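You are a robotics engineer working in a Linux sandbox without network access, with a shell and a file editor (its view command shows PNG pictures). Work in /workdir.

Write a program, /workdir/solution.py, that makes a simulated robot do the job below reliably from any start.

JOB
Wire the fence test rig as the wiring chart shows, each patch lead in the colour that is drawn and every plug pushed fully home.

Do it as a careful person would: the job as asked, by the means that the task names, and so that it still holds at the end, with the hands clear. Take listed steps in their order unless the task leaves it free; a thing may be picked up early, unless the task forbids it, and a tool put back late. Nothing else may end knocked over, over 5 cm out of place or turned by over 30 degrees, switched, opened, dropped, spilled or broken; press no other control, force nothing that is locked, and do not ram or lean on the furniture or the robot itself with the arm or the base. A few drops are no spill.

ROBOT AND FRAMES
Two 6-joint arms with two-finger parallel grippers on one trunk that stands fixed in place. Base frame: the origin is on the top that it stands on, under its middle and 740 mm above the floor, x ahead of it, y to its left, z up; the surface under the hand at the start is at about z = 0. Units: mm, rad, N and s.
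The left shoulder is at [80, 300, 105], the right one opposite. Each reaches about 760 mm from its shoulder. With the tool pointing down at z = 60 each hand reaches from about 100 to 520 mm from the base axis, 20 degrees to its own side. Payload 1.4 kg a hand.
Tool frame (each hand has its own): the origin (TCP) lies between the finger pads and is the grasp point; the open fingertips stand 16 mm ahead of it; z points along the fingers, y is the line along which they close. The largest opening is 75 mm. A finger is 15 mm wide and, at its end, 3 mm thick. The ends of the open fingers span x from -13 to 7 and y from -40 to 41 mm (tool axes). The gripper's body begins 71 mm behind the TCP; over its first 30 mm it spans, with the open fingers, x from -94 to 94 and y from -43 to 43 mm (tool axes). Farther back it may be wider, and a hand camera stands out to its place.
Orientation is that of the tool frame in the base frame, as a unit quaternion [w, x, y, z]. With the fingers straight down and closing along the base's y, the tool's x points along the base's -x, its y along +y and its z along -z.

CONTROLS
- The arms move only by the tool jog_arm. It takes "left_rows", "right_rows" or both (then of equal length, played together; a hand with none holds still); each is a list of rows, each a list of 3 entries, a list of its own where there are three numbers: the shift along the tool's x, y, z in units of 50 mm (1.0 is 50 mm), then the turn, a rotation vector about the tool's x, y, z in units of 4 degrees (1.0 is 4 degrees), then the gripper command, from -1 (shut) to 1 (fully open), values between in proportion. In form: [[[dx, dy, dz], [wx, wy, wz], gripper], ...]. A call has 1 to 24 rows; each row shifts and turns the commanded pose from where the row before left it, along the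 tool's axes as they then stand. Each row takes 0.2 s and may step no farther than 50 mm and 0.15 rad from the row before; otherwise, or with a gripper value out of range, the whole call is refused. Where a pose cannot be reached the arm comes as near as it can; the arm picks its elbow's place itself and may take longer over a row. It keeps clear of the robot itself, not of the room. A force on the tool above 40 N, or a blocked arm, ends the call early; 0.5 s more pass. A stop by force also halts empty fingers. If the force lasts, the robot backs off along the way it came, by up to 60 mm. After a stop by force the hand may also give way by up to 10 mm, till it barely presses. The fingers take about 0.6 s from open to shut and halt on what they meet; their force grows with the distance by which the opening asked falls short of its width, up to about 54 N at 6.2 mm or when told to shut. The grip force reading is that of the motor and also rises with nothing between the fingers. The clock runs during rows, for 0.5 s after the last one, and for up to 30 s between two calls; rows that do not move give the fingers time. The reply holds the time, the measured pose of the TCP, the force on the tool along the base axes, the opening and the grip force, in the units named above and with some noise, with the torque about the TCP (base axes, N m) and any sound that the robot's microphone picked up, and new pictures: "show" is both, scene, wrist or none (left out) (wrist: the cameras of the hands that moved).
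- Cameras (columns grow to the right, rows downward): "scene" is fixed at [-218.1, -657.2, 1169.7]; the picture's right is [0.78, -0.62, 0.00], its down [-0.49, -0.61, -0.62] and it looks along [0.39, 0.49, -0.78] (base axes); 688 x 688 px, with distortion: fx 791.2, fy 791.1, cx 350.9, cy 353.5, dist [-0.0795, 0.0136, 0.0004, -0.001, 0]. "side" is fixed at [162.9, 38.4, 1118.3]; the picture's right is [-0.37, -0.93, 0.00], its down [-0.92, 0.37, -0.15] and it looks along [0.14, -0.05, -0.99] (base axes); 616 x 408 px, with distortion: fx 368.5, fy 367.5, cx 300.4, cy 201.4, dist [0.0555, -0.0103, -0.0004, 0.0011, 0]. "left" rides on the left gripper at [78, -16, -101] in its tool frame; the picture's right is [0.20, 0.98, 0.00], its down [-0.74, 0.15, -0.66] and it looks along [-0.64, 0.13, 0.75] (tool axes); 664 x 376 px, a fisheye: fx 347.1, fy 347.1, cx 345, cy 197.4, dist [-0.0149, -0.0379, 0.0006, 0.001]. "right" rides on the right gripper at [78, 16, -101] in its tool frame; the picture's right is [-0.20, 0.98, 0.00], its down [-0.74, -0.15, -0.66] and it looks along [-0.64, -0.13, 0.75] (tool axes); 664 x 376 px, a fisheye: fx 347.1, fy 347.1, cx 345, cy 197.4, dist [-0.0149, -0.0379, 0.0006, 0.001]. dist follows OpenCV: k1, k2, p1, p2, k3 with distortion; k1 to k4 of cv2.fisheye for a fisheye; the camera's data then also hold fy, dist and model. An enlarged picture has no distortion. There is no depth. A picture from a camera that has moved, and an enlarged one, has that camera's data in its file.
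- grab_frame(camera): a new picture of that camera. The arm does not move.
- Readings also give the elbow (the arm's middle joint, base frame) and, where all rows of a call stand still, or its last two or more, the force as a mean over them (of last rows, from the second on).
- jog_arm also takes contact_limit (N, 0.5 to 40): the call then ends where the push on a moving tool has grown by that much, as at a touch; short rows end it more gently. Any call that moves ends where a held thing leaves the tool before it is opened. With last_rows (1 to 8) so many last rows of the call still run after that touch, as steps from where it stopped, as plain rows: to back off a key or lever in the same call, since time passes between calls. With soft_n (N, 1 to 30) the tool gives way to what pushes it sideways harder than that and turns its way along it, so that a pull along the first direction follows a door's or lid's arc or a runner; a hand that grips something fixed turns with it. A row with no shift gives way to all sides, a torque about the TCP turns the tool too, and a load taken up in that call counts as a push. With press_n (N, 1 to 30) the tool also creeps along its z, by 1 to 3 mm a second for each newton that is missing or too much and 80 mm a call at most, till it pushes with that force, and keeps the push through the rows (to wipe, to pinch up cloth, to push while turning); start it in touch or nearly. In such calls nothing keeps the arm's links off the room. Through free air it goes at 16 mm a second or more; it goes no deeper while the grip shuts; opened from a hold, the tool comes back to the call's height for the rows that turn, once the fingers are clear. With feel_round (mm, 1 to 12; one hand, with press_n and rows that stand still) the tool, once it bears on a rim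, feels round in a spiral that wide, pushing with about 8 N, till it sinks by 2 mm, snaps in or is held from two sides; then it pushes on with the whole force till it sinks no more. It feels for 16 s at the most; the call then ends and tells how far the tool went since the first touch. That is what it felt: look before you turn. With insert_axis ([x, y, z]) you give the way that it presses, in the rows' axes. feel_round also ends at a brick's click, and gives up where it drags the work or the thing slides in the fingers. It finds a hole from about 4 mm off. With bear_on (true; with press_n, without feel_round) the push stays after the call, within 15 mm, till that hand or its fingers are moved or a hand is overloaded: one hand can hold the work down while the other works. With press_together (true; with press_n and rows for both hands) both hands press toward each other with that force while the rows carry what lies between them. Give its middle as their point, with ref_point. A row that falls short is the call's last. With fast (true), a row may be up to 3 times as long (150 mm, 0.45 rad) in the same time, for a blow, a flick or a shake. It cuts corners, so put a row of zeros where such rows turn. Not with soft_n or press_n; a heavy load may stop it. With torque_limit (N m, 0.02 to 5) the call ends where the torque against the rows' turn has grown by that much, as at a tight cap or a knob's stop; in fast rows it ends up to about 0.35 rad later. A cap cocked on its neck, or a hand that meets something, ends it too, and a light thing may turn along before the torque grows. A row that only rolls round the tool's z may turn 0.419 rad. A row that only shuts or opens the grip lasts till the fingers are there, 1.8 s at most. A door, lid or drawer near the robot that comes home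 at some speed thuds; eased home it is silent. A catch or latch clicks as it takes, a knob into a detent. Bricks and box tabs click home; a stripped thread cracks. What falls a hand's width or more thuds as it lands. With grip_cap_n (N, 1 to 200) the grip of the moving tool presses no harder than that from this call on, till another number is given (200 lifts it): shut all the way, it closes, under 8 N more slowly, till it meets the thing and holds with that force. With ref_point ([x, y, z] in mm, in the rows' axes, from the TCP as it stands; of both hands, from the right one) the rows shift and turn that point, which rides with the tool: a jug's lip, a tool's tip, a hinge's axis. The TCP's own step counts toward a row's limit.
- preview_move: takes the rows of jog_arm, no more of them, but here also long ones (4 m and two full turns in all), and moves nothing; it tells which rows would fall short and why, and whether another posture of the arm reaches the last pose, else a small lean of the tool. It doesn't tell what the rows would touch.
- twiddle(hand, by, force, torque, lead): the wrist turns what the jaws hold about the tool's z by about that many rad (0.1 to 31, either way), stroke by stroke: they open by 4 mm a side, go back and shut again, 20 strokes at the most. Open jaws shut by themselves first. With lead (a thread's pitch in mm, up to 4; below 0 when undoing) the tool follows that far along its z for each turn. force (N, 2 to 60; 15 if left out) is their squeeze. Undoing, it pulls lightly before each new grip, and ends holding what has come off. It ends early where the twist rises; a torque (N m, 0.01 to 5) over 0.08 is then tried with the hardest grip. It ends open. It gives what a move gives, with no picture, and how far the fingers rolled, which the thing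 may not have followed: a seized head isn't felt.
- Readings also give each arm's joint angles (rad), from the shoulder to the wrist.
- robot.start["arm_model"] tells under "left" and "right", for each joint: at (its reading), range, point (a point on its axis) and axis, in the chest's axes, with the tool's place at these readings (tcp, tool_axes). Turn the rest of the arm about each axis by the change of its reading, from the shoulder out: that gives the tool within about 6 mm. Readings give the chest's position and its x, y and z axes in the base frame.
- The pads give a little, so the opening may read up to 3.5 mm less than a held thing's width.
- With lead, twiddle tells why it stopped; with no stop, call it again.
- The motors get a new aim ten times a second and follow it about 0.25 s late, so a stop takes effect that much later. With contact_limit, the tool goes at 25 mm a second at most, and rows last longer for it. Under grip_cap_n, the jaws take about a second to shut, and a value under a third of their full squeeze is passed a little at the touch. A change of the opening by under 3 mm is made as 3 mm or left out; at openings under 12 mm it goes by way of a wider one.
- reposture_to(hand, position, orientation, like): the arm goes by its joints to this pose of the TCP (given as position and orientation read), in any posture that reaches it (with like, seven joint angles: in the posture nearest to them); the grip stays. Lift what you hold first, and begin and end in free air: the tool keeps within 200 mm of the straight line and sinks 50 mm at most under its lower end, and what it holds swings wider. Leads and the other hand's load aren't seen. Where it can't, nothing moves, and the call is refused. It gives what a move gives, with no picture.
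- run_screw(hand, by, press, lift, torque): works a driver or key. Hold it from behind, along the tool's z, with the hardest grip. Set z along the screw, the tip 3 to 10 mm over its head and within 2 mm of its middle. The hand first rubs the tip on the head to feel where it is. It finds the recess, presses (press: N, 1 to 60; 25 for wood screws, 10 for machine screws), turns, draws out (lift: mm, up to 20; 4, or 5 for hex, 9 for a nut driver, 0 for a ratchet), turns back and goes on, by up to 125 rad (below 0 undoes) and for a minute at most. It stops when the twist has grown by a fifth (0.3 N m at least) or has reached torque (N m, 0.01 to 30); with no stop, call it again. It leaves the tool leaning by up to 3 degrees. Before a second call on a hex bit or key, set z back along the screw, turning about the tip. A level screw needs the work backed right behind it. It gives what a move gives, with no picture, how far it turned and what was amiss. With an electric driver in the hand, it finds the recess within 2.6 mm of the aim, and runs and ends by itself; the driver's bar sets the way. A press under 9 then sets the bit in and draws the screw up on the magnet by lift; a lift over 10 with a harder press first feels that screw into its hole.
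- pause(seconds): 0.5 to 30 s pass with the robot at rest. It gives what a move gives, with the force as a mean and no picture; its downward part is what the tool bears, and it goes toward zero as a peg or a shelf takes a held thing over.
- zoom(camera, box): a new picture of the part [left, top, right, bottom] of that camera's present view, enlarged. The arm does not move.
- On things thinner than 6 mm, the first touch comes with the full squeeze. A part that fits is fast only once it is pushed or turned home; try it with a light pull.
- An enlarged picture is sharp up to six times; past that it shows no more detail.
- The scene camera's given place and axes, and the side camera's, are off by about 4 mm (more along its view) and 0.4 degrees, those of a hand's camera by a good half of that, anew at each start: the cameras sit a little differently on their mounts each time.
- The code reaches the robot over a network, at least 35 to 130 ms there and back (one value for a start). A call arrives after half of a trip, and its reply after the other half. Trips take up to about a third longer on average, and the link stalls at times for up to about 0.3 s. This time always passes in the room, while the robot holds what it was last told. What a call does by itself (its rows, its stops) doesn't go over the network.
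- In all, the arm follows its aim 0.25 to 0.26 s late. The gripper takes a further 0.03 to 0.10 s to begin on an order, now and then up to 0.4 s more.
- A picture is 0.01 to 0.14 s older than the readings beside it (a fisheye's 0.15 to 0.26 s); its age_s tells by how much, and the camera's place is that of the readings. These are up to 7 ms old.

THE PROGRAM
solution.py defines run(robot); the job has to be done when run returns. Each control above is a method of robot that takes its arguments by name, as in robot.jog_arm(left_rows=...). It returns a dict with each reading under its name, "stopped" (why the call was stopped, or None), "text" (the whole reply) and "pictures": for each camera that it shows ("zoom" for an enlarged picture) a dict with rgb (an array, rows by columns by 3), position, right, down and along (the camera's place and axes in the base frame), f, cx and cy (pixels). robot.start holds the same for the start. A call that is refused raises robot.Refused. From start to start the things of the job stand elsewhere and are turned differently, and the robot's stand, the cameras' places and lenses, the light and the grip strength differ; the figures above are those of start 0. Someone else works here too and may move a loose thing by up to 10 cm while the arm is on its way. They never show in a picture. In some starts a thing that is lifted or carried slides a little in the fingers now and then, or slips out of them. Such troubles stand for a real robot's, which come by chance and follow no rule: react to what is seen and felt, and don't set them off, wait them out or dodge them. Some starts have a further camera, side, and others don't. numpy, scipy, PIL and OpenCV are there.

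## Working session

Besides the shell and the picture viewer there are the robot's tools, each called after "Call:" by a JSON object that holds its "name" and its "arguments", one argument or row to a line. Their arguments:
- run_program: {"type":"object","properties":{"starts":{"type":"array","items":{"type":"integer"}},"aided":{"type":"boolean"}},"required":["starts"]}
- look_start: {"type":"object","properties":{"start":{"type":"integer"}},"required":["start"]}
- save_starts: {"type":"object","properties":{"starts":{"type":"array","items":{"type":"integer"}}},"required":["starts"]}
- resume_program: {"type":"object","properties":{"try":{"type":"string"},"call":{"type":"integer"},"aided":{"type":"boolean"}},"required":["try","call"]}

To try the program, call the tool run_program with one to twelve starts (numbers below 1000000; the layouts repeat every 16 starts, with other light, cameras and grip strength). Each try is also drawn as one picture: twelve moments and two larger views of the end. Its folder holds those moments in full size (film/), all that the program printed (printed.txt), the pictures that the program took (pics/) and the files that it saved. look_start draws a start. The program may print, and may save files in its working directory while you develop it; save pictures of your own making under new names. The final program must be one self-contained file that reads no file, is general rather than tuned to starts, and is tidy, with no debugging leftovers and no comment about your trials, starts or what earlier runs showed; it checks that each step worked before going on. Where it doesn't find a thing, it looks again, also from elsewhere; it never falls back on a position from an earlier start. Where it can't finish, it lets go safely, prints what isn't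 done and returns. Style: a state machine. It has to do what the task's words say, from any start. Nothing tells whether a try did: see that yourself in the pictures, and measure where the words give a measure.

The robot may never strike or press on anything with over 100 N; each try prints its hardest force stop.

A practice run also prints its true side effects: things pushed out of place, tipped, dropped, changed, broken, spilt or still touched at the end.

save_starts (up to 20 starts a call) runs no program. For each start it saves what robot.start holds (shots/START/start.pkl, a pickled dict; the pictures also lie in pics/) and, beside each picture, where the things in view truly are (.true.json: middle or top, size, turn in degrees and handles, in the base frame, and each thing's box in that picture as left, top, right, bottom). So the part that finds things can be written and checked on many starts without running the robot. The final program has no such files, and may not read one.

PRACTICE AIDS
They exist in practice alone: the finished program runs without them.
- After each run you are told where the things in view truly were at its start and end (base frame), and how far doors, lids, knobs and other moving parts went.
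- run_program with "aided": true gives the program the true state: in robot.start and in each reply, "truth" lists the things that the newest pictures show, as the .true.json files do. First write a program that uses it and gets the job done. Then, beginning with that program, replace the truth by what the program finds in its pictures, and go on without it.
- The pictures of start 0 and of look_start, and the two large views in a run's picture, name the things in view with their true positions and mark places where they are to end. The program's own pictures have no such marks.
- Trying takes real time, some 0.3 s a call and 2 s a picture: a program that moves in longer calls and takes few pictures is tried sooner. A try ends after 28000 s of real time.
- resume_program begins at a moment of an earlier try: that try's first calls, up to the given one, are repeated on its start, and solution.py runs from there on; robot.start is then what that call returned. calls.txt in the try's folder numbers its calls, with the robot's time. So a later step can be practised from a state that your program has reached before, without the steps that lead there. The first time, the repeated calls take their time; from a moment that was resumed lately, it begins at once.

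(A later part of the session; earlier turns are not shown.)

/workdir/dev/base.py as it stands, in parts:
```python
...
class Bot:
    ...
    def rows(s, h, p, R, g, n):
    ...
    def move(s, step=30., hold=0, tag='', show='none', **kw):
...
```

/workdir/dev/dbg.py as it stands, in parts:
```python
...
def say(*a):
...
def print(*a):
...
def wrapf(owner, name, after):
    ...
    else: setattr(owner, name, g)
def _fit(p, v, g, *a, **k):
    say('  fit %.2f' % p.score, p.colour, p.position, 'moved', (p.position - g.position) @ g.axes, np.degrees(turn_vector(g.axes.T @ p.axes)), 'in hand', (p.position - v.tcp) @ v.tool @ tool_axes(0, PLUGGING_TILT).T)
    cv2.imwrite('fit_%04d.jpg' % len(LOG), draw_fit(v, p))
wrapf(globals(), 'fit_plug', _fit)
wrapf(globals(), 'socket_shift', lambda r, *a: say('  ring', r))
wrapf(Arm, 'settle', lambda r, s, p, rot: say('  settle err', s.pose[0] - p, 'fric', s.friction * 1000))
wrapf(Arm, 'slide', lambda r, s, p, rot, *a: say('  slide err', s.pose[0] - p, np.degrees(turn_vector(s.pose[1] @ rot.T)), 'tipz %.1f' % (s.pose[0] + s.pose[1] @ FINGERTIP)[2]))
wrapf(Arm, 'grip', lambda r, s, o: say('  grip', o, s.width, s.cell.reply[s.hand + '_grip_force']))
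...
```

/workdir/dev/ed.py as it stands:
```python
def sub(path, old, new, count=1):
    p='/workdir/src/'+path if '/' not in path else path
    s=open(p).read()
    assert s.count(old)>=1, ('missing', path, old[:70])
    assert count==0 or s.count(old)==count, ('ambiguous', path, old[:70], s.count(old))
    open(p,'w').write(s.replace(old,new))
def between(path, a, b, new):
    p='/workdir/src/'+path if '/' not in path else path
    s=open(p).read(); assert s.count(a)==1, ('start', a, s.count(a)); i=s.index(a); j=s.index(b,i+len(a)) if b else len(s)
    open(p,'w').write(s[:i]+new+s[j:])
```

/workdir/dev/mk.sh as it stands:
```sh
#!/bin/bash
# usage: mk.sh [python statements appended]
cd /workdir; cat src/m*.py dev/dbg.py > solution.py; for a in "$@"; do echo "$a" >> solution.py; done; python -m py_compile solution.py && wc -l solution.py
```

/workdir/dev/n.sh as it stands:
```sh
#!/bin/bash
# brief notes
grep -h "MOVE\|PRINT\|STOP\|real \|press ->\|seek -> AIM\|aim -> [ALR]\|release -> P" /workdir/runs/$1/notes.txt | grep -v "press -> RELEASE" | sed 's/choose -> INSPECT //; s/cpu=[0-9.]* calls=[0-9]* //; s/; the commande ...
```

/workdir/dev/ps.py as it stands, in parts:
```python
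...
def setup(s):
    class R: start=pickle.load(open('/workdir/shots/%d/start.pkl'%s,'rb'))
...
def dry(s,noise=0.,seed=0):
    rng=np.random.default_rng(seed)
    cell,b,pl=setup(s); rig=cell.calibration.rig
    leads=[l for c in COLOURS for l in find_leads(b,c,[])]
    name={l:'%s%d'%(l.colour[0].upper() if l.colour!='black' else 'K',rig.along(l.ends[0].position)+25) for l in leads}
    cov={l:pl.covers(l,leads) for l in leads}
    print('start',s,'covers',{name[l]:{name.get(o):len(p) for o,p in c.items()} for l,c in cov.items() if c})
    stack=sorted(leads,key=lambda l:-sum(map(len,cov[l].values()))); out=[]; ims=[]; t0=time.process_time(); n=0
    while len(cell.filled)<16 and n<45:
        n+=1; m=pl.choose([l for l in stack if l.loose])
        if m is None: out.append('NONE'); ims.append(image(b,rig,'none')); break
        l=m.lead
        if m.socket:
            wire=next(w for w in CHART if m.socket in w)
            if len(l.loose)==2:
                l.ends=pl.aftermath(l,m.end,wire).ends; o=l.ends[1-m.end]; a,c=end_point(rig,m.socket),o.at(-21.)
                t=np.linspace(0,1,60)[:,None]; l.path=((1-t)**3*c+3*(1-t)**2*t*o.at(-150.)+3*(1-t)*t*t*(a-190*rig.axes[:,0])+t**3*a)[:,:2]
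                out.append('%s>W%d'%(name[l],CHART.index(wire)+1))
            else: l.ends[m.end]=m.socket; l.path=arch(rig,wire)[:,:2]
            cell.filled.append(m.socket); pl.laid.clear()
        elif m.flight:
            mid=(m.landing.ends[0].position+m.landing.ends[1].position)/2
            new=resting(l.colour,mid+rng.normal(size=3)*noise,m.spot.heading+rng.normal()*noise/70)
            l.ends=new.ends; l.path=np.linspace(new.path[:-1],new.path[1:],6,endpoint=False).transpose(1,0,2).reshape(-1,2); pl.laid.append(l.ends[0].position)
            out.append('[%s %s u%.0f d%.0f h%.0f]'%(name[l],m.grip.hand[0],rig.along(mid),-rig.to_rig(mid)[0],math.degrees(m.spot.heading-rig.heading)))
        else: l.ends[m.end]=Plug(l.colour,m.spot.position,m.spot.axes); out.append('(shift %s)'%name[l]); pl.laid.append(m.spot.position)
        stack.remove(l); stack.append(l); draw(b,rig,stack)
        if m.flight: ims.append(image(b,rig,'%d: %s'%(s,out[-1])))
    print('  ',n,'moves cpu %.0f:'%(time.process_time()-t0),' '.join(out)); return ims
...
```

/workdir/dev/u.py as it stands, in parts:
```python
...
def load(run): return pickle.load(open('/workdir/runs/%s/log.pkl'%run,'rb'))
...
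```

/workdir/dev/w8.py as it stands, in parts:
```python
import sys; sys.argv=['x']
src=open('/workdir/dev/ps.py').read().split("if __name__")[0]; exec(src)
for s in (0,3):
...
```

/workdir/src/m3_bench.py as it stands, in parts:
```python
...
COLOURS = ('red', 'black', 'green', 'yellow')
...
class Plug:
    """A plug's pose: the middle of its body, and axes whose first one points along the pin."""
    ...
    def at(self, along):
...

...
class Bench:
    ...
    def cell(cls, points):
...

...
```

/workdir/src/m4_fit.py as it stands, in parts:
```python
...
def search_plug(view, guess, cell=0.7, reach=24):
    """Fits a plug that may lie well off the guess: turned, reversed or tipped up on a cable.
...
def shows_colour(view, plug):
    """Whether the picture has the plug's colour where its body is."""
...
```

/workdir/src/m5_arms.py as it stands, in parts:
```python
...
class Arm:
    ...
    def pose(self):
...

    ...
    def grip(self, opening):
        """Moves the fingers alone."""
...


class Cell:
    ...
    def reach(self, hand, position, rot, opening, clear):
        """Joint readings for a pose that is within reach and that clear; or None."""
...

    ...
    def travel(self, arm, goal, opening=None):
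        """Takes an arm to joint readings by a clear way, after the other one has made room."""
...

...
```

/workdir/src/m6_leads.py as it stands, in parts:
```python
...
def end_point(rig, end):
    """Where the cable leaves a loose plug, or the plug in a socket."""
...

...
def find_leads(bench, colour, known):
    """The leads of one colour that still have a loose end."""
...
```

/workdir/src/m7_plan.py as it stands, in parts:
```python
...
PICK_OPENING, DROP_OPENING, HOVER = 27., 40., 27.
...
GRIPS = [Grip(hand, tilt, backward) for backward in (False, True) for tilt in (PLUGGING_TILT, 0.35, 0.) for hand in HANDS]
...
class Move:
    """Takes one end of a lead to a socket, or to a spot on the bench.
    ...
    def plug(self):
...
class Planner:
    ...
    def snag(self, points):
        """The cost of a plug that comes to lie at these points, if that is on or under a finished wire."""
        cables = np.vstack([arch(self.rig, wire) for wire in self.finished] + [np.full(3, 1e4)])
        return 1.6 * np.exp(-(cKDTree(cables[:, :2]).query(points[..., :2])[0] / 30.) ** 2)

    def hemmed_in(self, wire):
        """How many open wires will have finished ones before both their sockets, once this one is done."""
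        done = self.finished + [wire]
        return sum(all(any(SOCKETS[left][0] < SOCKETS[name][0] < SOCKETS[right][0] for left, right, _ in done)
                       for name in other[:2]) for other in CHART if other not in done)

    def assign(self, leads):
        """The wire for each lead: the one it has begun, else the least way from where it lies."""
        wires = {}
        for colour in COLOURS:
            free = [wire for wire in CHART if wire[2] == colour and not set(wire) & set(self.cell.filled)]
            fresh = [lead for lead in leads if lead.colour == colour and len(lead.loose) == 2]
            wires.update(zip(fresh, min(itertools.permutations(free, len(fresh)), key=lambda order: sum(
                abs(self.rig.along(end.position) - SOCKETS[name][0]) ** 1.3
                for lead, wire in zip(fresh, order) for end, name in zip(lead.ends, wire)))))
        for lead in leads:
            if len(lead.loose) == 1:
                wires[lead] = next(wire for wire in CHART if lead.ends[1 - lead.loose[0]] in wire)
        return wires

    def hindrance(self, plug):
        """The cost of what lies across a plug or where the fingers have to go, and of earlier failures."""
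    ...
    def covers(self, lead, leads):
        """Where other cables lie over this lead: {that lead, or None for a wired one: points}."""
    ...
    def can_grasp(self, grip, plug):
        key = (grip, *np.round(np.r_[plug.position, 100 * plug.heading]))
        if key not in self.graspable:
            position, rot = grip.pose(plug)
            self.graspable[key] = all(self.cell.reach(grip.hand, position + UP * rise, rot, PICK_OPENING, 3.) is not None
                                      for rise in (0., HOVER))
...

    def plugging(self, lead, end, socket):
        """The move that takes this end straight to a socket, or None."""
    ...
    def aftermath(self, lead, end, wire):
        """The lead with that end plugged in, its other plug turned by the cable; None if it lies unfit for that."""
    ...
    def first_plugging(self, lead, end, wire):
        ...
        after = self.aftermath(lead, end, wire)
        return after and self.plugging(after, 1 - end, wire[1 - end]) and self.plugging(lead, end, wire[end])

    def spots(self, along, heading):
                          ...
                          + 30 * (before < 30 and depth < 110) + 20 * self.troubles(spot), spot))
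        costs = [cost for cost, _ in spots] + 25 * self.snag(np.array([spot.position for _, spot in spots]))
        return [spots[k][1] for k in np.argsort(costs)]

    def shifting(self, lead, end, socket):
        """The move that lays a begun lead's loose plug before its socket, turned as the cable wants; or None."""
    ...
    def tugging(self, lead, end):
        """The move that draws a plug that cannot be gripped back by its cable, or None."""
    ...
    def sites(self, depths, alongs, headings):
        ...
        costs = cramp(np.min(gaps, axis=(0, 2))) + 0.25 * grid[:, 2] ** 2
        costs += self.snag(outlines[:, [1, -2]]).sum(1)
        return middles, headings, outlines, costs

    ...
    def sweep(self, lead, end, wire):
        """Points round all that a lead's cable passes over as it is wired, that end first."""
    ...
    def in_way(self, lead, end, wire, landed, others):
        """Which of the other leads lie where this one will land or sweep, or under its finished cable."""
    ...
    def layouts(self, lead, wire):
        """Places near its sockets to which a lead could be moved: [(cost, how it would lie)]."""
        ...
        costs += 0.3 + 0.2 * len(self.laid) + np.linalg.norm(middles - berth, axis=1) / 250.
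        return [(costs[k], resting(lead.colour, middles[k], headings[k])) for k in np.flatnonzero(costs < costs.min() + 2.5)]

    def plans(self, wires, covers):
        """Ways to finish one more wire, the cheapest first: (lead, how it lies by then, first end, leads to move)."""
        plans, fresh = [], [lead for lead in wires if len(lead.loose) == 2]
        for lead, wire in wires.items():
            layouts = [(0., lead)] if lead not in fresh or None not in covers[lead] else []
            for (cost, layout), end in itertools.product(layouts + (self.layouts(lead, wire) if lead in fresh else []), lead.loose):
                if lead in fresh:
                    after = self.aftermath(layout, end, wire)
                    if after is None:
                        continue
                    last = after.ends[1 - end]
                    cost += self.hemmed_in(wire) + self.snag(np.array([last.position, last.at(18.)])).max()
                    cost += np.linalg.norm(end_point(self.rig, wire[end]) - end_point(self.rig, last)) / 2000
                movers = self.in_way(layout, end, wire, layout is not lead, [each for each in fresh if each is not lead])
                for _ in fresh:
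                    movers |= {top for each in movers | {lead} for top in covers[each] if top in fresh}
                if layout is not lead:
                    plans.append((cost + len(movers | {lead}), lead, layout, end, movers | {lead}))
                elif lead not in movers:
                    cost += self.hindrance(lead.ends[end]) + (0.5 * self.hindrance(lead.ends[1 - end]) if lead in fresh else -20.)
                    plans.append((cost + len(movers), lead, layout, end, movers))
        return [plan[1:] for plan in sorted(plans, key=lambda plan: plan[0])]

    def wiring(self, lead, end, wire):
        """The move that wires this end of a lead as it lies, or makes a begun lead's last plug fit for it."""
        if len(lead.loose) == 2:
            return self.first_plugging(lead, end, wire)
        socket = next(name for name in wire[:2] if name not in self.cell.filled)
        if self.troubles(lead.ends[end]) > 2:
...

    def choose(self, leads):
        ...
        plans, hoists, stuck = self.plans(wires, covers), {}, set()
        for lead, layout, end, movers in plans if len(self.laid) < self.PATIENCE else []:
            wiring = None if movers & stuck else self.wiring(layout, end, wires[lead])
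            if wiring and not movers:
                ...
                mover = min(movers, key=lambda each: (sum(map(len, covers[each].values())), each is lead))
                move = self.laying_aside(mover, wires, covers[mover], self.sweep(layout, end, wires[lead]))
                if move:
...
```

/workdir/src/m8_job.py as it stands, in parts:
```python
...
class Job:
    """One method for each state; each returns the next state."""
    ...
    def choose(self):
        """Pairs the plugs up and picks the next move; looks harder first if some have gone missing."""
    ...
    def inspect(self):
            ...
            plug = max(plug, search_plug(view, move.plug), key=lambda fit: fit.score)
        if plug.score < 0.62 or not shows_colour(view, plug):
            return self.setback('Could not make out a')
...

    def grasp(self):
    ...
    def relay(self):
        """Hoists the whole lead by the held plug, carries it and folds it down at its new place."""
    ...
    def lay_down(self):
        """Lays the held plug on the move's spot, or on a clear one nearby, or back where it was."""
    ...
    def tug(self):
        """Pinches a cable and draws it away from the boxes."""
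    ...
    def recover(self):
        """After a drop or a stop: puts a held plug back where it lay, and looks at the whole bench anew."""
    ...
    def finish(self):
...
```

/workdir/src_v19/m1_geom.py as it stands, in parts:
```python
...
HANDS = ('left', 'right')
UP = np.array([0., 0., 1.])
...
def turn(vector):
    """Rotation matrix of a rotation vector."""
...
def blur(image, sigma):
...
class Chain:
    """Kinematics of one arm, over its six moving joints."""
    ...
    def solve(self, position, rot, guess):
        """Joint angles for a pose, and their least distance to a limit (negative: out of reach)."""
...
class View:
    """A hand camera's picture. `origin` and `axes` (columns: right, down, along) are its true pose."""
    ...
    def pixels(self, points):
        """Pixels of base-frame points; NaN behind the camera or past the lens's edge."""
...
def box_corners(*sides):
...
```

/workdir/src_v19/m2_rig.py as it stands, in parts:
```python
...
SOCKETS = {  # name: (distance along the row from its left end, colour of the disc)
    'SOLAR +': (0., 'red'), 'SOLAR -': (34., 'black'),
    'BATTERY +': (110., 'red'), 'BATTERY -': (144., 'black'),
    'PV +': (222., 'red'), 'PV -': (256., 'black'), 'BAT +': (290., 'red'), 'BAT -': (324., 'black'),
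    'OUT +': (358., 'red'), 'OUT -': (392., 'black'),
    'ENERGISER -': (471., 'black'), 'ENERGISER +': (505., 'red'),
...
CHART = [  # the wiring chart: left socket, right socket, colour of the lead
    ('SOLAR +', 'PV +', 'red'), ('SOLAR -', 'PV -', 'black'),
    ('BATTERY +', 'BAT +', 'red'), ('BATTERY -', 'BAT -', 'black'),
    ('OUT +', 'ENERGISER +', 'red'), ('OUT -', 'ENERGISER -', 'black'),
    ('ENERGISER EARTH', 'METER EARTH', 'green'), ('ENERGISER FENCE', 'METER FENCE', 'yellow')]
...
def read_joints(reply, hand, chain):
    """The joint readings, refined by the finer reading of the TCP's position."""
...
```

View /workdir/v/a0.jpg

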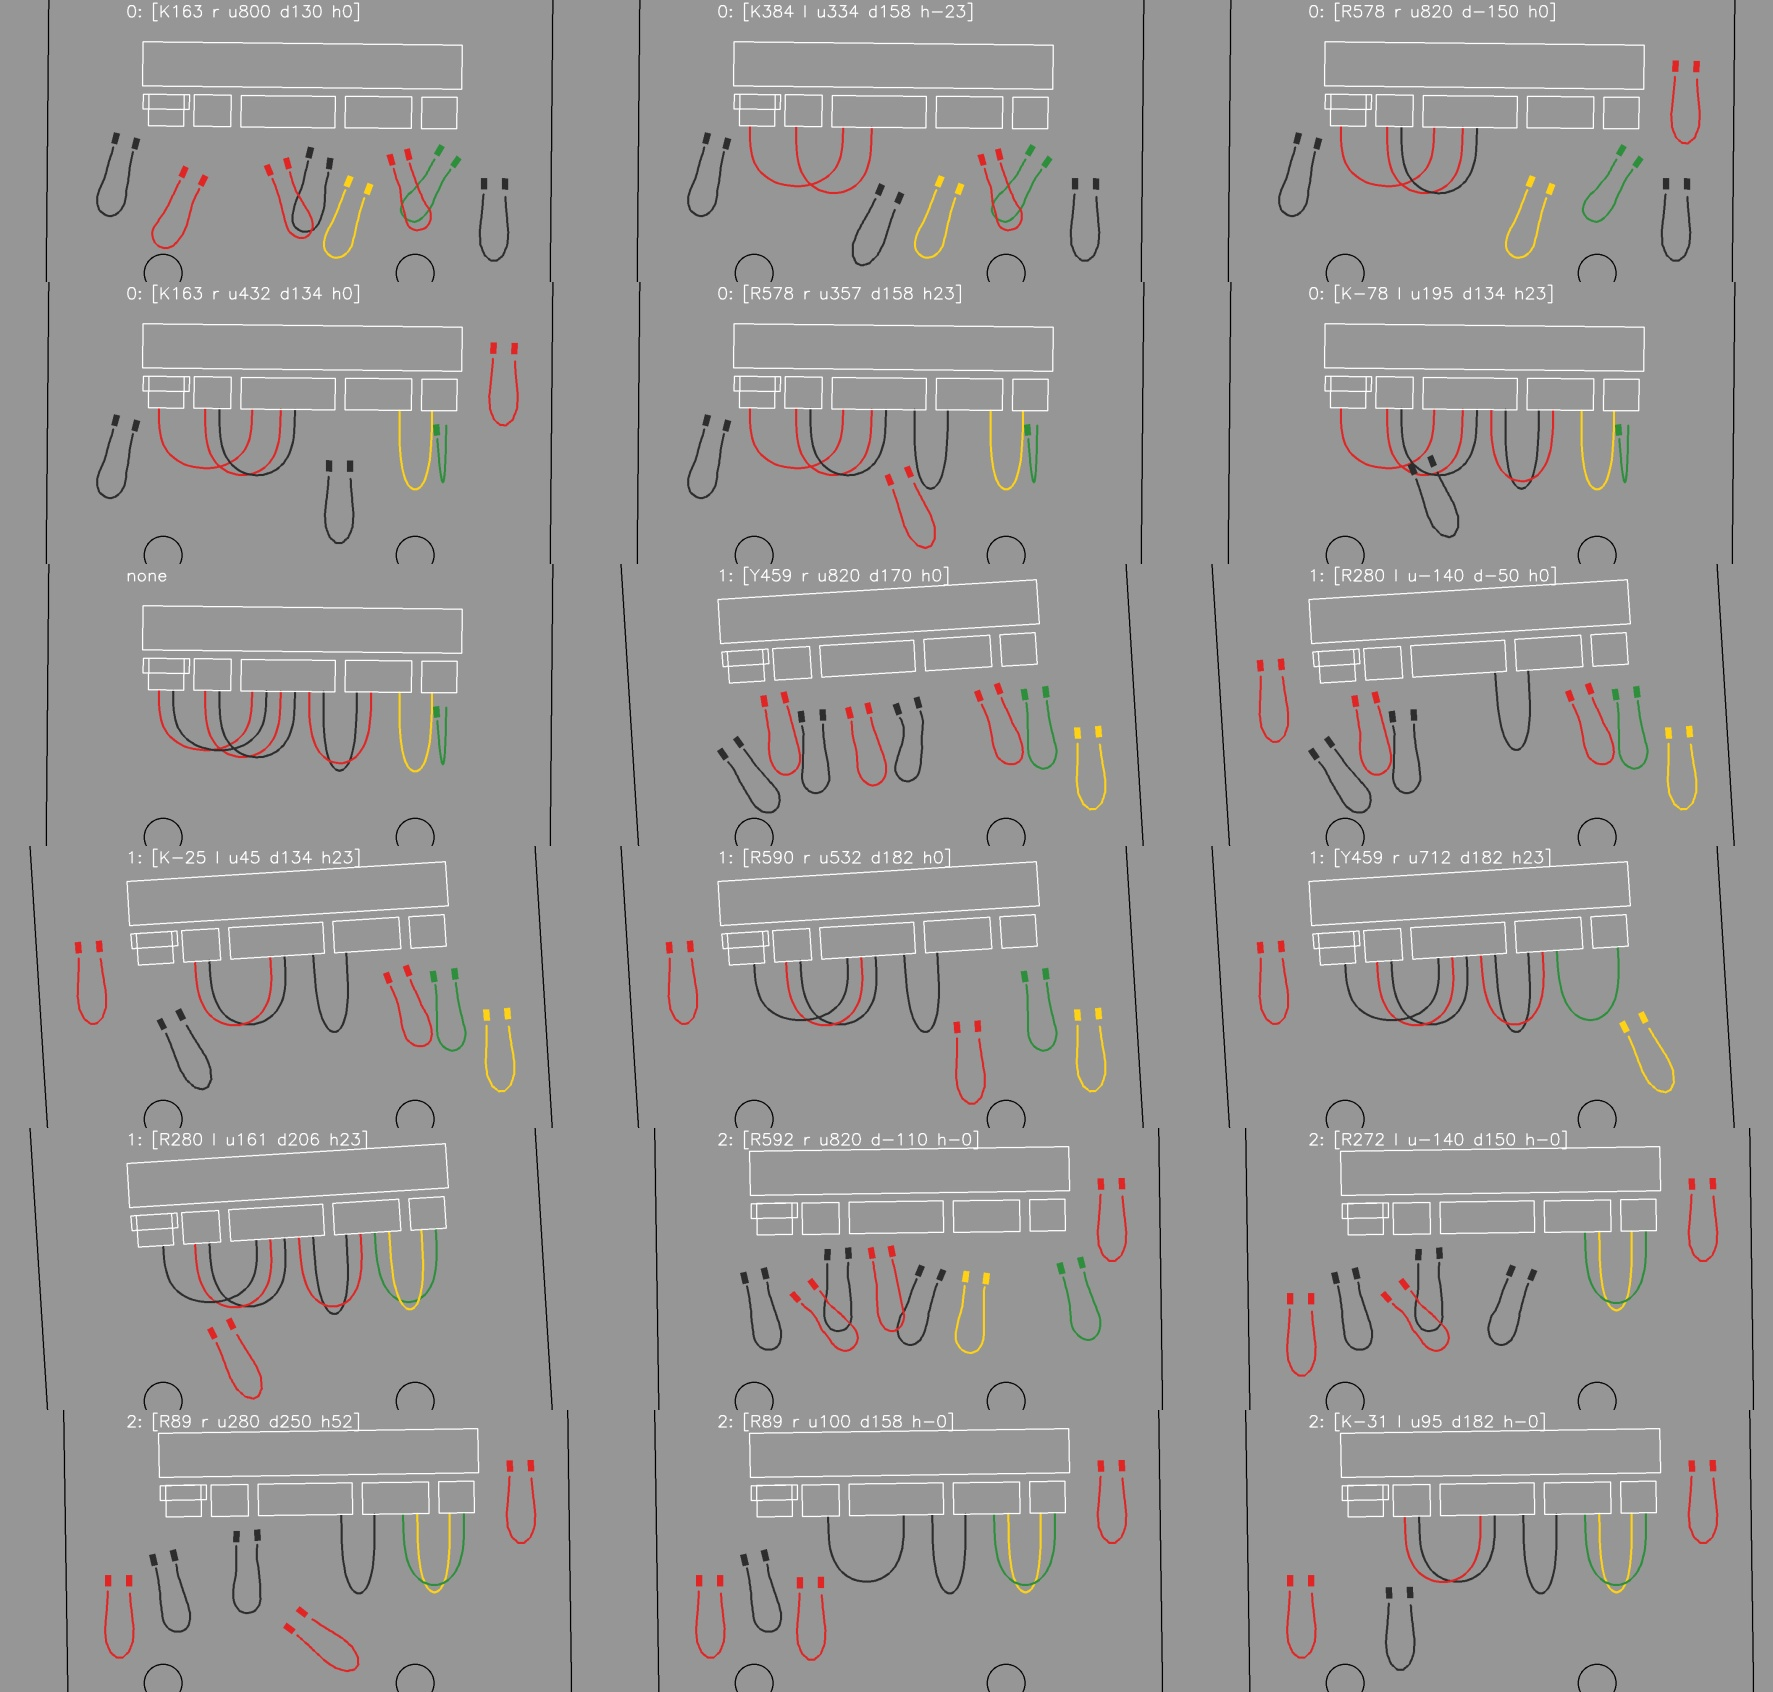

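```bash
cd /workdir; cat > /tmp/e.py <<'EOF'
exec(open('/workdir/dev/ed.py').read())
P='m7_plan.py'
between(P,'    def hemmed_in(self, wire):','    def assign(self','''    def hemming(self, wire):
        """The cost of the open wires that will have finished ones before both their sockets, once this one is done."""
        done, cost = self.finished + [wire], 0.
        for other in [other for other in CHART if other not in done]:
            before = [{each for each in done if SOCKETS[each[0]][0] < SOCKETS[name][0] < SOCKETS[each[1]][0]}
                      for name in other[:2]]
            cost += 0.6 if before[0] & before[1] else 3. * all(before)
        return cost

''')
sub(P,'self.hemmed_in(wire)','self.hemming(wire)')
sub(P,'key = (grip, *np.round','key = (grip, len(self.cell.filled), *np.round')
sub(P,'''        return after and self.plugging(after, 1 - end, wire[1 - end]) and self.plugging(lead, end, wire[end])
''','''        self.cell.filled.append(wire[end])
        second = after and self.plugging(after, 1 - end, wire[1 - end])
        self.cell.filled.pop()
        return second and self.plugging(lead, end, wire[end])
''')
sub('/workdir/dev/ps.py',"out.append('%s>W%d'%(name[l],CHART.index(wire)+1))","sn=pl.snag(np.array([first.position,o.position,o.at(18.)])); out.append('%s>W%d%s'%(name[l],CHART.index(wire)+1,'!%.1f,%.1f'%(sn[0],sn[1:].max()) if sn.max()>0.3 else ''))")
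sub('/workdir/dev/ps.py',"l.ends=pl.aftermath(","first=m.plug; l.ends=pl.aftermath(")
EOF
python /tmp/e.py; (python dev/ps.py 0 0 1 2 3 > /tmp/o1 2>&1 & python dev/ps.py 0 4 5 7 11 > /tmp/o2 2>&1; wait); cat /tmp/o1 /tmp/o2 | grep -v covers
```

```text
   26 moves cpu 77: [K163 r u800 d130 h0] R84>W1 [R578 r u820 d-150 h0] [G692 r u80 d210 h52] Y477>W8 [G692 r u486 d134 h0] G692>W7 [R287 l u540 d210 h-52] [K-78 l u220 d158 h23] K-78>W2 [R287 l u250 d158 h0] R287>W3!0.4,0.0 [K384 l u334 d158 h23] K384>W4 [K163 r u407 d134 h0] K163>W6 [R578 r u357 d158 h23] R578>W5!0.1,0.5
   22 moves cpu 73: [Y459 r u820 d170 h0] K395>W6 [R280 l u-140 d-50 h0] K166>W4 R79>W3 [R590 r u360 d210 h-26] G699>W7 [Y459 r u712 d182 h23] Y459>W8 R590>W5!0.1,1.4 [K-25 l u45 d134 h23] K-25>W2 [R280 l u161 d206 h23] R280>W1
   23 moves cpu 81: [R592 r u820 d-110 h-0] Y495>W8 G722>W7 [R272 l u-140 d150 h-0] K386>W6 [R89 r u280 d250 h52] K166>W4 [R89 r u100 d158 h-0] R89>W3 [K-31 l u95 d182 h-0] K-31>W2 [R272 l u111 d206 h23] R272>W1 [R592 r u357 d206 h23] R592>W5!0.3,0.4
   24 moves cpu 104: [K-83 l u-120 d150 h0] [K180 l u-140 d-130 h0] R83>W1 [G680 r u760 d150 h0] [R518 l u420 d190 h0] Y490>W8 R518>W5 [K306 l u431 d230 h23] K306>W6 [G680 r u711 d182 h0] G680>W7 [R299 l u360 d210 h0] [K180 l u195 d182 h23] [K180 l u-140 d-130 h0] [K180 l u195 d182 h23] [K180 l u-140 d-130 h0] [K180 l u195 d182 h23] [K180 l u-140 d-130 h0] NONE
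   21 moves cpu 69: [Y468 r u780 d170 h0] K370>W6 [R265 l u-140 d10 h0] K178>W4 R93>W3!0.6,0.0 R591>W5 G683>W7 [Y468 r u687 d206 h23] Y468>W8 [K-12 l u45 d134 h23] K-12>W2 [R265 l u36 d158 h-23] R265>W1
   23 moves cpu 86: [Y489 r u780 d150 h0] K393>W6 [R297 r u280 d250 h52] R583>W5 G665>W7 [R101 l u-140 d170 h0] K198>W4 [Y489 r u687 d206 h23] Y489>W8 [R297 r u125 d182 h-23] R297>W3 [K-43 l u95 d182 h-23] K-43>W2 [R101 l u111 d206 h23] R101>W1
   23 moves cpu 67: [Y489 r u820 d-70 h0] K393>W6 [R597 l u-100 d130 h0] R296>W5 G702>W7 [Y489 r u736 d110 h23] Y489>W8 [R87 l u540 d190 h-52] [K189 l u340 d150 h-26] K81>W2 [R597 l u136 d86 h0] R597>W1 [R87 l u125 d86 h0] R87>W3 K189>W4!0.1,1.4
   23 moves cpu 88: [Y528 r u800 d-30 h0] K394>W6 [R603 r u400 d150 h26] R603>W5!0.9,0.3 G696>W7 Y528>W8 [R92 l u-140 d110 h0] [R294 l u-140 d-150 h0] K181>W4 [R294 l u125 d182 h23] R294>W3 [K-14 l u45 d110 h-23] K-14>W2 [R92 l u36 d158 h0] R92>W1!0.3,0.0
```

```bash
cd /workdir; cat > /tmp/e.py <<'EOF'
exec(open('/workdir/dev/ed.py').read())
P='m7_plan.py'
sub(P,'return 1.6 * np.exp(-(cKDTree','return 3. * np.exp(-(cKDTree')
sub(P,'+ 25 * self.snag(','+ 13 * self.snag(')
sub(P,'costs += self.snag(outlines[:, [1, -2]]).sum(1)','costs += 0.7 * self.snag(outlines[:, [1, -2]]).sum(1)')
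sub(P,'cost += 0.6 if before[0] & before[1] else 3. * all(before)','cost += 0.8 if before[0] & before[1] else 4. * all(before)')
sub(P,'costs < costs.min() + 2.5','costs < costs.min() + 3.5')
between(P,'    def plans(self, wires, covers):','    def wiring(self','''    def plans(self, wires, covers):
        """Ways to finish one more wire, the cheapest first: (lead, wire, how it lies by then, first end, leads to move)."""
        fresh = [lead for lead in wires if len(lead.loose) == 2]
        options = [(0., lead, wire, lead) for lead, wire in wires.items() if lead not in fresh]
        for lead in fresh:
            options += [(cost, lead, wires[lead], layout) for cost, layout in self.layouts(lead, wires[lead])]
            options += [(0.3 * (wire != wires[lead]), lead, wire, lead) for wire in CHART if None not in covers[lead]
                        and wire[2] == lead.colour and not set(wire) & set(self.cell.filled)]
        plans = []
        for (cost, lead, wire, layout), end in itertools.product(options, (0, 1)):
            after = self.aftermath(layout, end, wire) if lead in fresh else None
            if after is not None:
                last = after.ends[1 - end]
                cost += self.hemming(wire) + self.snag(np.array([last.position, last.at(18.)])).max()
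                cost += np.linalg.norm(end_point(self.rig, wire[end]) - end_point(self.rig, last)) / 2000
            elif lead.loose != [end]:
                continue
            movers = self.in_way(layout, end, wire, layout is not lead, [each for each in fresh if each is not lead])
            for _ in fresh:
                movers |= {top for each in movers | {lead} for top in covers[each] if top in fresh}
            if layout is not lead:
                plans.append((cost + len(movers | {lead}), lead, wire, layout, end, movers | {lead}))
            elif lead not in movers:
                cost += self.hindrance(lead.ends[end]) + (0.5 * self.hindrance(lead.ends[1 - end]) if lead in fresh else -20.)
                plans.append((cost + len(movers), lead, wire, layout, end, movers))
        return [plan[1:] for plan in sorted(plans, key=lambda plan: plan[0])]

''')
sub(P,'for lead, layout, end, movers in plans if','for lead, wire, layout, end, movers in plans if')
sub(P,'self.wiring(layout, end, wires[lead])','self.wiring(layout, end, wire)')
sub(P,'self.sweep(layout, end, wires[lead]))','self.sweep(layout, end, wire))')
sub('/workdir/dev/ps.py','sn.max()>0.3','sn.max()>0.6')
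EOF
python /tmp/e.py; (python dev/ps.py 0 0 1 2 3 > /tmp/o1 2>&1 & python dev/ps.py 0 4 5 7 11 > /tmp/o2 2>&1; wait); cat /tmp/o1 /tmp/o2 | grep -v covers
```

```text
   26 moves cpu 74: [K163 r u800 d130 h0] R84>W1 [R578 r u820 d-150 h0] [G692 r u80 d210 h52] Y477>W8 [R287 l u-160 d-170 h0] K384>W6 [R578 r u307 d134 h0] R578>W5 [K163 r u320 d210 h52] [G692 r u736 d134 h0] G692>W7 [K-78 l u120 d86 h0] K-78>W2 [R287 l u125 d86 h0] R287>W3 [K163 r u309 d158 h-23] K163>W4!1.1,1.3
   23 moves cpu 52: [Y459 r u820 d170 h0] K395>W6 R280>W5 K166>W4 R79>W3 [R590 r u160 d250 h52] G699>W7 [Y459 r u737 d182 h0] Y459>W8 [R590 r u320 d250 h52] [K-25 l u45 d134 h23] K-25>W2 [R590 r u340 d210 h26] [R590 l u11 d134 h23] R590>W1!1.1,0.0
   23 moves cpu 78: [R592 r u820 d-110 h-0] Y495>W8 G722>W7 [R272 l u-140 d150 h-0] K386>W6 [R89 r u280 d250 h52] K166>W4 [R89 r u100 d158 h-0] R89>W3 [K-31 l u95 d182 h-0] K-31>W2 [R272 l u111 d206 h23] R272>W1 [R592 r u407 d230 h-23] R592>W5
   26 moves cpu 90: [K-83 l u-120 d150 h0] [K180 l u-140 d-130 h0] R83>W1 [R518 l u420 d190 h0] [G680 r u760 d150 h0] Y490>W8 R518>W5 [K306 l u406 d230 h23] K306>W6 [G680 r u711 d182 h23] G680>W7 [R299 r u360 d250 h52] [K180 l u195 d182 h23] K180>W2 [R299 r u225 d206 h23] R299>W3 [K-83 l u234 d206 h23] K-83>W4
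   21 moves cpu 61: [Y468 r u780 d170 h0] K370>W6 [R265 l u-140 d10 h0] K178>W4 R93>W3!1.1,0.0 R591>W5 G683>W7 [Y468 r u687 d206 h23] Y468>W8 [K-12 l u45 d134 h23] K-12>W2 [R265 l u36 d158 h-23] R265>W1
   22 moves cpu 73: [Y489 r u780 d150 h0] K393>W6 R297>W5 [R101 l u-140 d170 h0] K198>W4 [R583 r u125 d182 h-23] R583>W3 G665>W7 [Y489 r u687 d206 h23] Y489>W8 [K-43 l u95 d182 h-23] K-43>W2 [R101 l u111 d206 h23] R101>W1
   25 moves cpu 68: [Y489 r u820 d-70 h0] K393>W6 R296>W5 [R597 l u-100 d130 h0] G702>W7 [Y489 r u736 d110 h23] Y489>W8 [R87 l u520 d250 h-77] [K189 l u300 d130 h-26] K81>W2 [R597 l u136 d86 h0] R597>W1 [K189 l u-80 d130 h0] [R87 l u250 d158 h23] R87>W3 [K189 l u284 d134 h-23] K189>W4!2.9,0.3
   21 moves cpu 66: [Y528 r u800 d-30 h0] K394>W6 R294>W5 [R92 l u-140 d110 h0] K181>W4 [R603 r u260 d210 h26] R603>W3 G696>W7 Y528>W8 [K-14 l u45 d110 h-23] K-14>W2 [R92 l u36 d158 h0] R92>W1!0.6,0.0
```

```bash
cd /workdir; cat > dev/fake.py <<'EOF'
import sys; sys.argv=['x']
exec(open('/workdir/dev/ps.py').read().split("if __name__")[0])
class Fake:
    class Refused(Exception): pass
    def __init__(s,start):
        s.start=start; s.r=dict(start); s.ch={h:Chain(start,h) for h in HANDS}; s.q={h:read_joints(start,h,s.ch[h]) for h in HANDS}; s.fail=[]; s.width=13.5
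    def jog_arm(s,**kw):
        h=list(kw)[0][:-5]; p,R=s.ch[h].pose(s.q[h]); rows=kw[h+'_rows']; assert 1<=len(rows)<=24
        f=s.fail.pop(0) if s.fail else None
        for a,b,g in rows[:max(1,len(rows)//2)] if f else rows:
            assert np.linalg.norm(a)<=1 and np.linalg.norm(b)*4<=8.6 and -1<=g<=1
            p=p+R@np.array(a)*50; R=R@turn(np.radians(np.array(b)*4)); s.q[h],m=s.ch[h].solve(p,R,s.q[h])
        r=s.r=dict(s.r); r[h+'_position']=s.ch[h].pose(s.q[h])[0].tolist(); r[h+'_joint angles']=np.insert(s.q[h],2,0).tolist(); r[h+'_gripper_width']=max(s.width,(g+1)*37.5)
        r['stopped']='force' if f=='stop' else None; r['text']='out of reach' if f=='reach' else ''; return r
cell,b,pl=setup(2); job=Job(Fake(cell.robot.start)); cell.robot=job.cell.robot; job.cell,job.calibration,job.bench,job.planner=cell,cell.calibration,b,pl; rb=cell.robot
leads=[l for c in COLOURS for l in find_leads(b,c,[])]; print(len(leads),len([l for c in COLOURS for l in find_leads(b,c,leads)])); job.leads=leads
def prep(m):
    job.move,job.arm=m,cell.arms[m.grip.hand]; p,R=m.grip.pose(m.plug); cell.travel(job.arm,cell.reach(job.arm.hand,p+HOVER*UP,R,27.,0.),27.); return job.grasp()
m=pl.choose(leads); print(prep(m)); rb.fail=[None,'reach']; print(job.relay(),m.plug.position,m.spot.position)
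l=leads[3]; m=Move(l,0,next(g for g in GRIPS if pl.can_grasp(g,l.ends[0])),'PV +'); p0=m.plug.position; print(prep(m),job.lay_down(),p0,m.plug.position)
l=leads[4]; m=Move(l,1,next(g for g in GRIPS if pl.can_grasp(g,l.ends[1])),'PV +'); p0=m.plug.position; print(prep(m),job.recover(),job.lay_down(),p0,m.plug.position)
l=leads[5]; m=Move(l,1,next(g for g in GRIPS if pl.can_grasp(g,l.ends[1])),'PV +'); print(prep(m),job.recover(),job.recover(),job.arm.held)
cell,b,pl=setup(2); cell.robot=rb; cell.reply=rb.r; job.cell,job.calibration,job.bench,job.planner=cell,cell.calibration,b,pl
for a in cell.arms.values(): a.aim=a.joints
l=[l for c in COLOURS for l in find_leads(b,c,[])][1]; job.move=pl.tugging(l,0); job.arm=cell.arms[job.move.grip.hand]; rb.width=2.; print(job.tug())
cell.filled.append('PV +'); l.ends[1]='PV +'; print(pl.shifting(l,0,'SOLAR +').spot); print([(x.colour,[type(e).__name__ for e in x.ends]) for x in find_leads(b,'red',[l])]); print(job.finish())
EOF
python dev/fake.py & cat > dev/w9.py <<'EOF'
exec(open('/workdir/dev/t.py').read())
def mk(d):
    v=View.__new__(View); v.__dict__.update(d); v.rgb=d['rgb'].astype(np.float32); return v
for s,ns in ((0,(551,705,813,911,397)),(1,(568,641)),(2,(448,)),(5,(417,)),(7,(506,))):
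    F,M=pickle.load(open('/workdir/dev/data_019_start%d.pkl'%s,'rb'))
    for f in F:
        if f['n'] in ns and f['state']=='inspect':
            v=mk(f['view']); g=Plug(*f['guess']); p=search_plug(v,g)
            c=v.pixels(p.position+box_corners((-15,15),(-8.5,8.5),(-8.5,8.5))@p.axes.T); m=np.zeros(v.rgb.shape[:2],np.uint8); cv2.fillConvexPoly(m,cv2.convexHull(c.astype(np.int32)),1)
            bg=np.percentile(v.rgb.reshape(-1,3),70,axis=0); a=blur(m.astype(np.float32),4)[...,None]; v.rgb=(v.rgb*(1-a)+a*(bg+np.random.normal(size=v.rgb.shape)*2)).astype(np.float32)
            q=search_plug(v,g); print(s,f['n'],'%.2f absent %.2f'%(p.score,q.score),shows_colour(v,q),(q.position-g.position).round())
EOF
python dev/w9.py; wait
```

```text
8 8
State.RELAY
State.SURVEY [ 597.02 -525.34    6.9 ] [ 597.02 -525.34    6.9 ]
State.AIM State.SURVEY [390.6  -94.63   6.9 ] [422.64 -68.4    7.05]
State.AIM State.LAY_DOWN State.SURVEY [384.38 273.73   6.9 ] [382.99 274.1    7.11]
Lost hold of a black plug
State.AIM State.LAY_DOWN State.SURVEY None
State.SURVEY
Plug(colour='', position=array([409.46, 231.12,   6.9 ]), axes=array([[ 0.7 , -0.71,  0.  ],
       [ 0.71,  0.7 ,  0.  ],
       [ 0.  ,  0.  ,  1.  ]]), score=0.0)
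[('red', ['Plug', 'Plug']), ('red', ['Plug', 'Plug'])]
Not wired: SOLAR + to PV + (red); SOLAR - to PV - (black); BATTERY + to BAT + (red); BATTERY - to BAT - (black); OUT + to ENERGISER + (red); OUT - to ENERGISER - (black); ENERGISER EARTH to METER EARTH (green); ENERGISER FENCE to METER FENCE (yellow)
State.DONE
0 397 0.80 absent 0.64 True [16.  2. 11.]
0 551 0.91 absent 0.64 False [ 12. -11.   5.]
0 705 0.89 absent 0.58 True [ -7. -16.   4.]
0 813 0.82 absent 0.53 True [ 7. 21. 10.]
0 911 0.90 absent 0.54 True [-2. -9.  3.]
1 568 0.72 absent 0.37 False [-5.  8.  1.]
1 641 0.74 absent 0.50 False [10. 13.  8.]
2 448 0.83 absent 0.41 False [ -9. -13.   5.]
5 417 0.86 absent 0.50 False [-11.  14.  15.]
7 506 0.70 absent 0.59 False [10. -6. 18.]
```

```bash
cd /workdir; python - <<'EOF'
exec(open('/workdir/dev/ed.py').read())
sub('m8_job.py','if plug.score < 0.62 or not shows_colour(view, plug):','if plug.score < 0.66 or not shows_colour(view, plug):')
sub('/workdir/dev/dbg.py',"""def _fit(p, v, g, *a, **k):
""","""def _fit(p, v, g, *a, **k):
    if len(a) > 1 and a[1] == 24: return
""")
sub('/workdir/dev/dbg.py',"wrapf(globals(), 'fit_plug', _fit)\n","wrapf(globals(), 'fit_plug', _fit)\nwrapf(globals(), 'search_plug', lambda p, v, g: (say('  WIDE'), _fit(p, v, g)))\nwrapf(globals(), 'crossed', lambda r, *a: r and say('PRINT crossed'))\n")
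sub('/workdir/dev/n.sh','aim -> [ALR]\\|','aim -> [ALR]\\|inspect -> C\\|')
EOF
bash dev/mk.sh "STOP_AFTER=46"
```

```text
2344 solution.py
```

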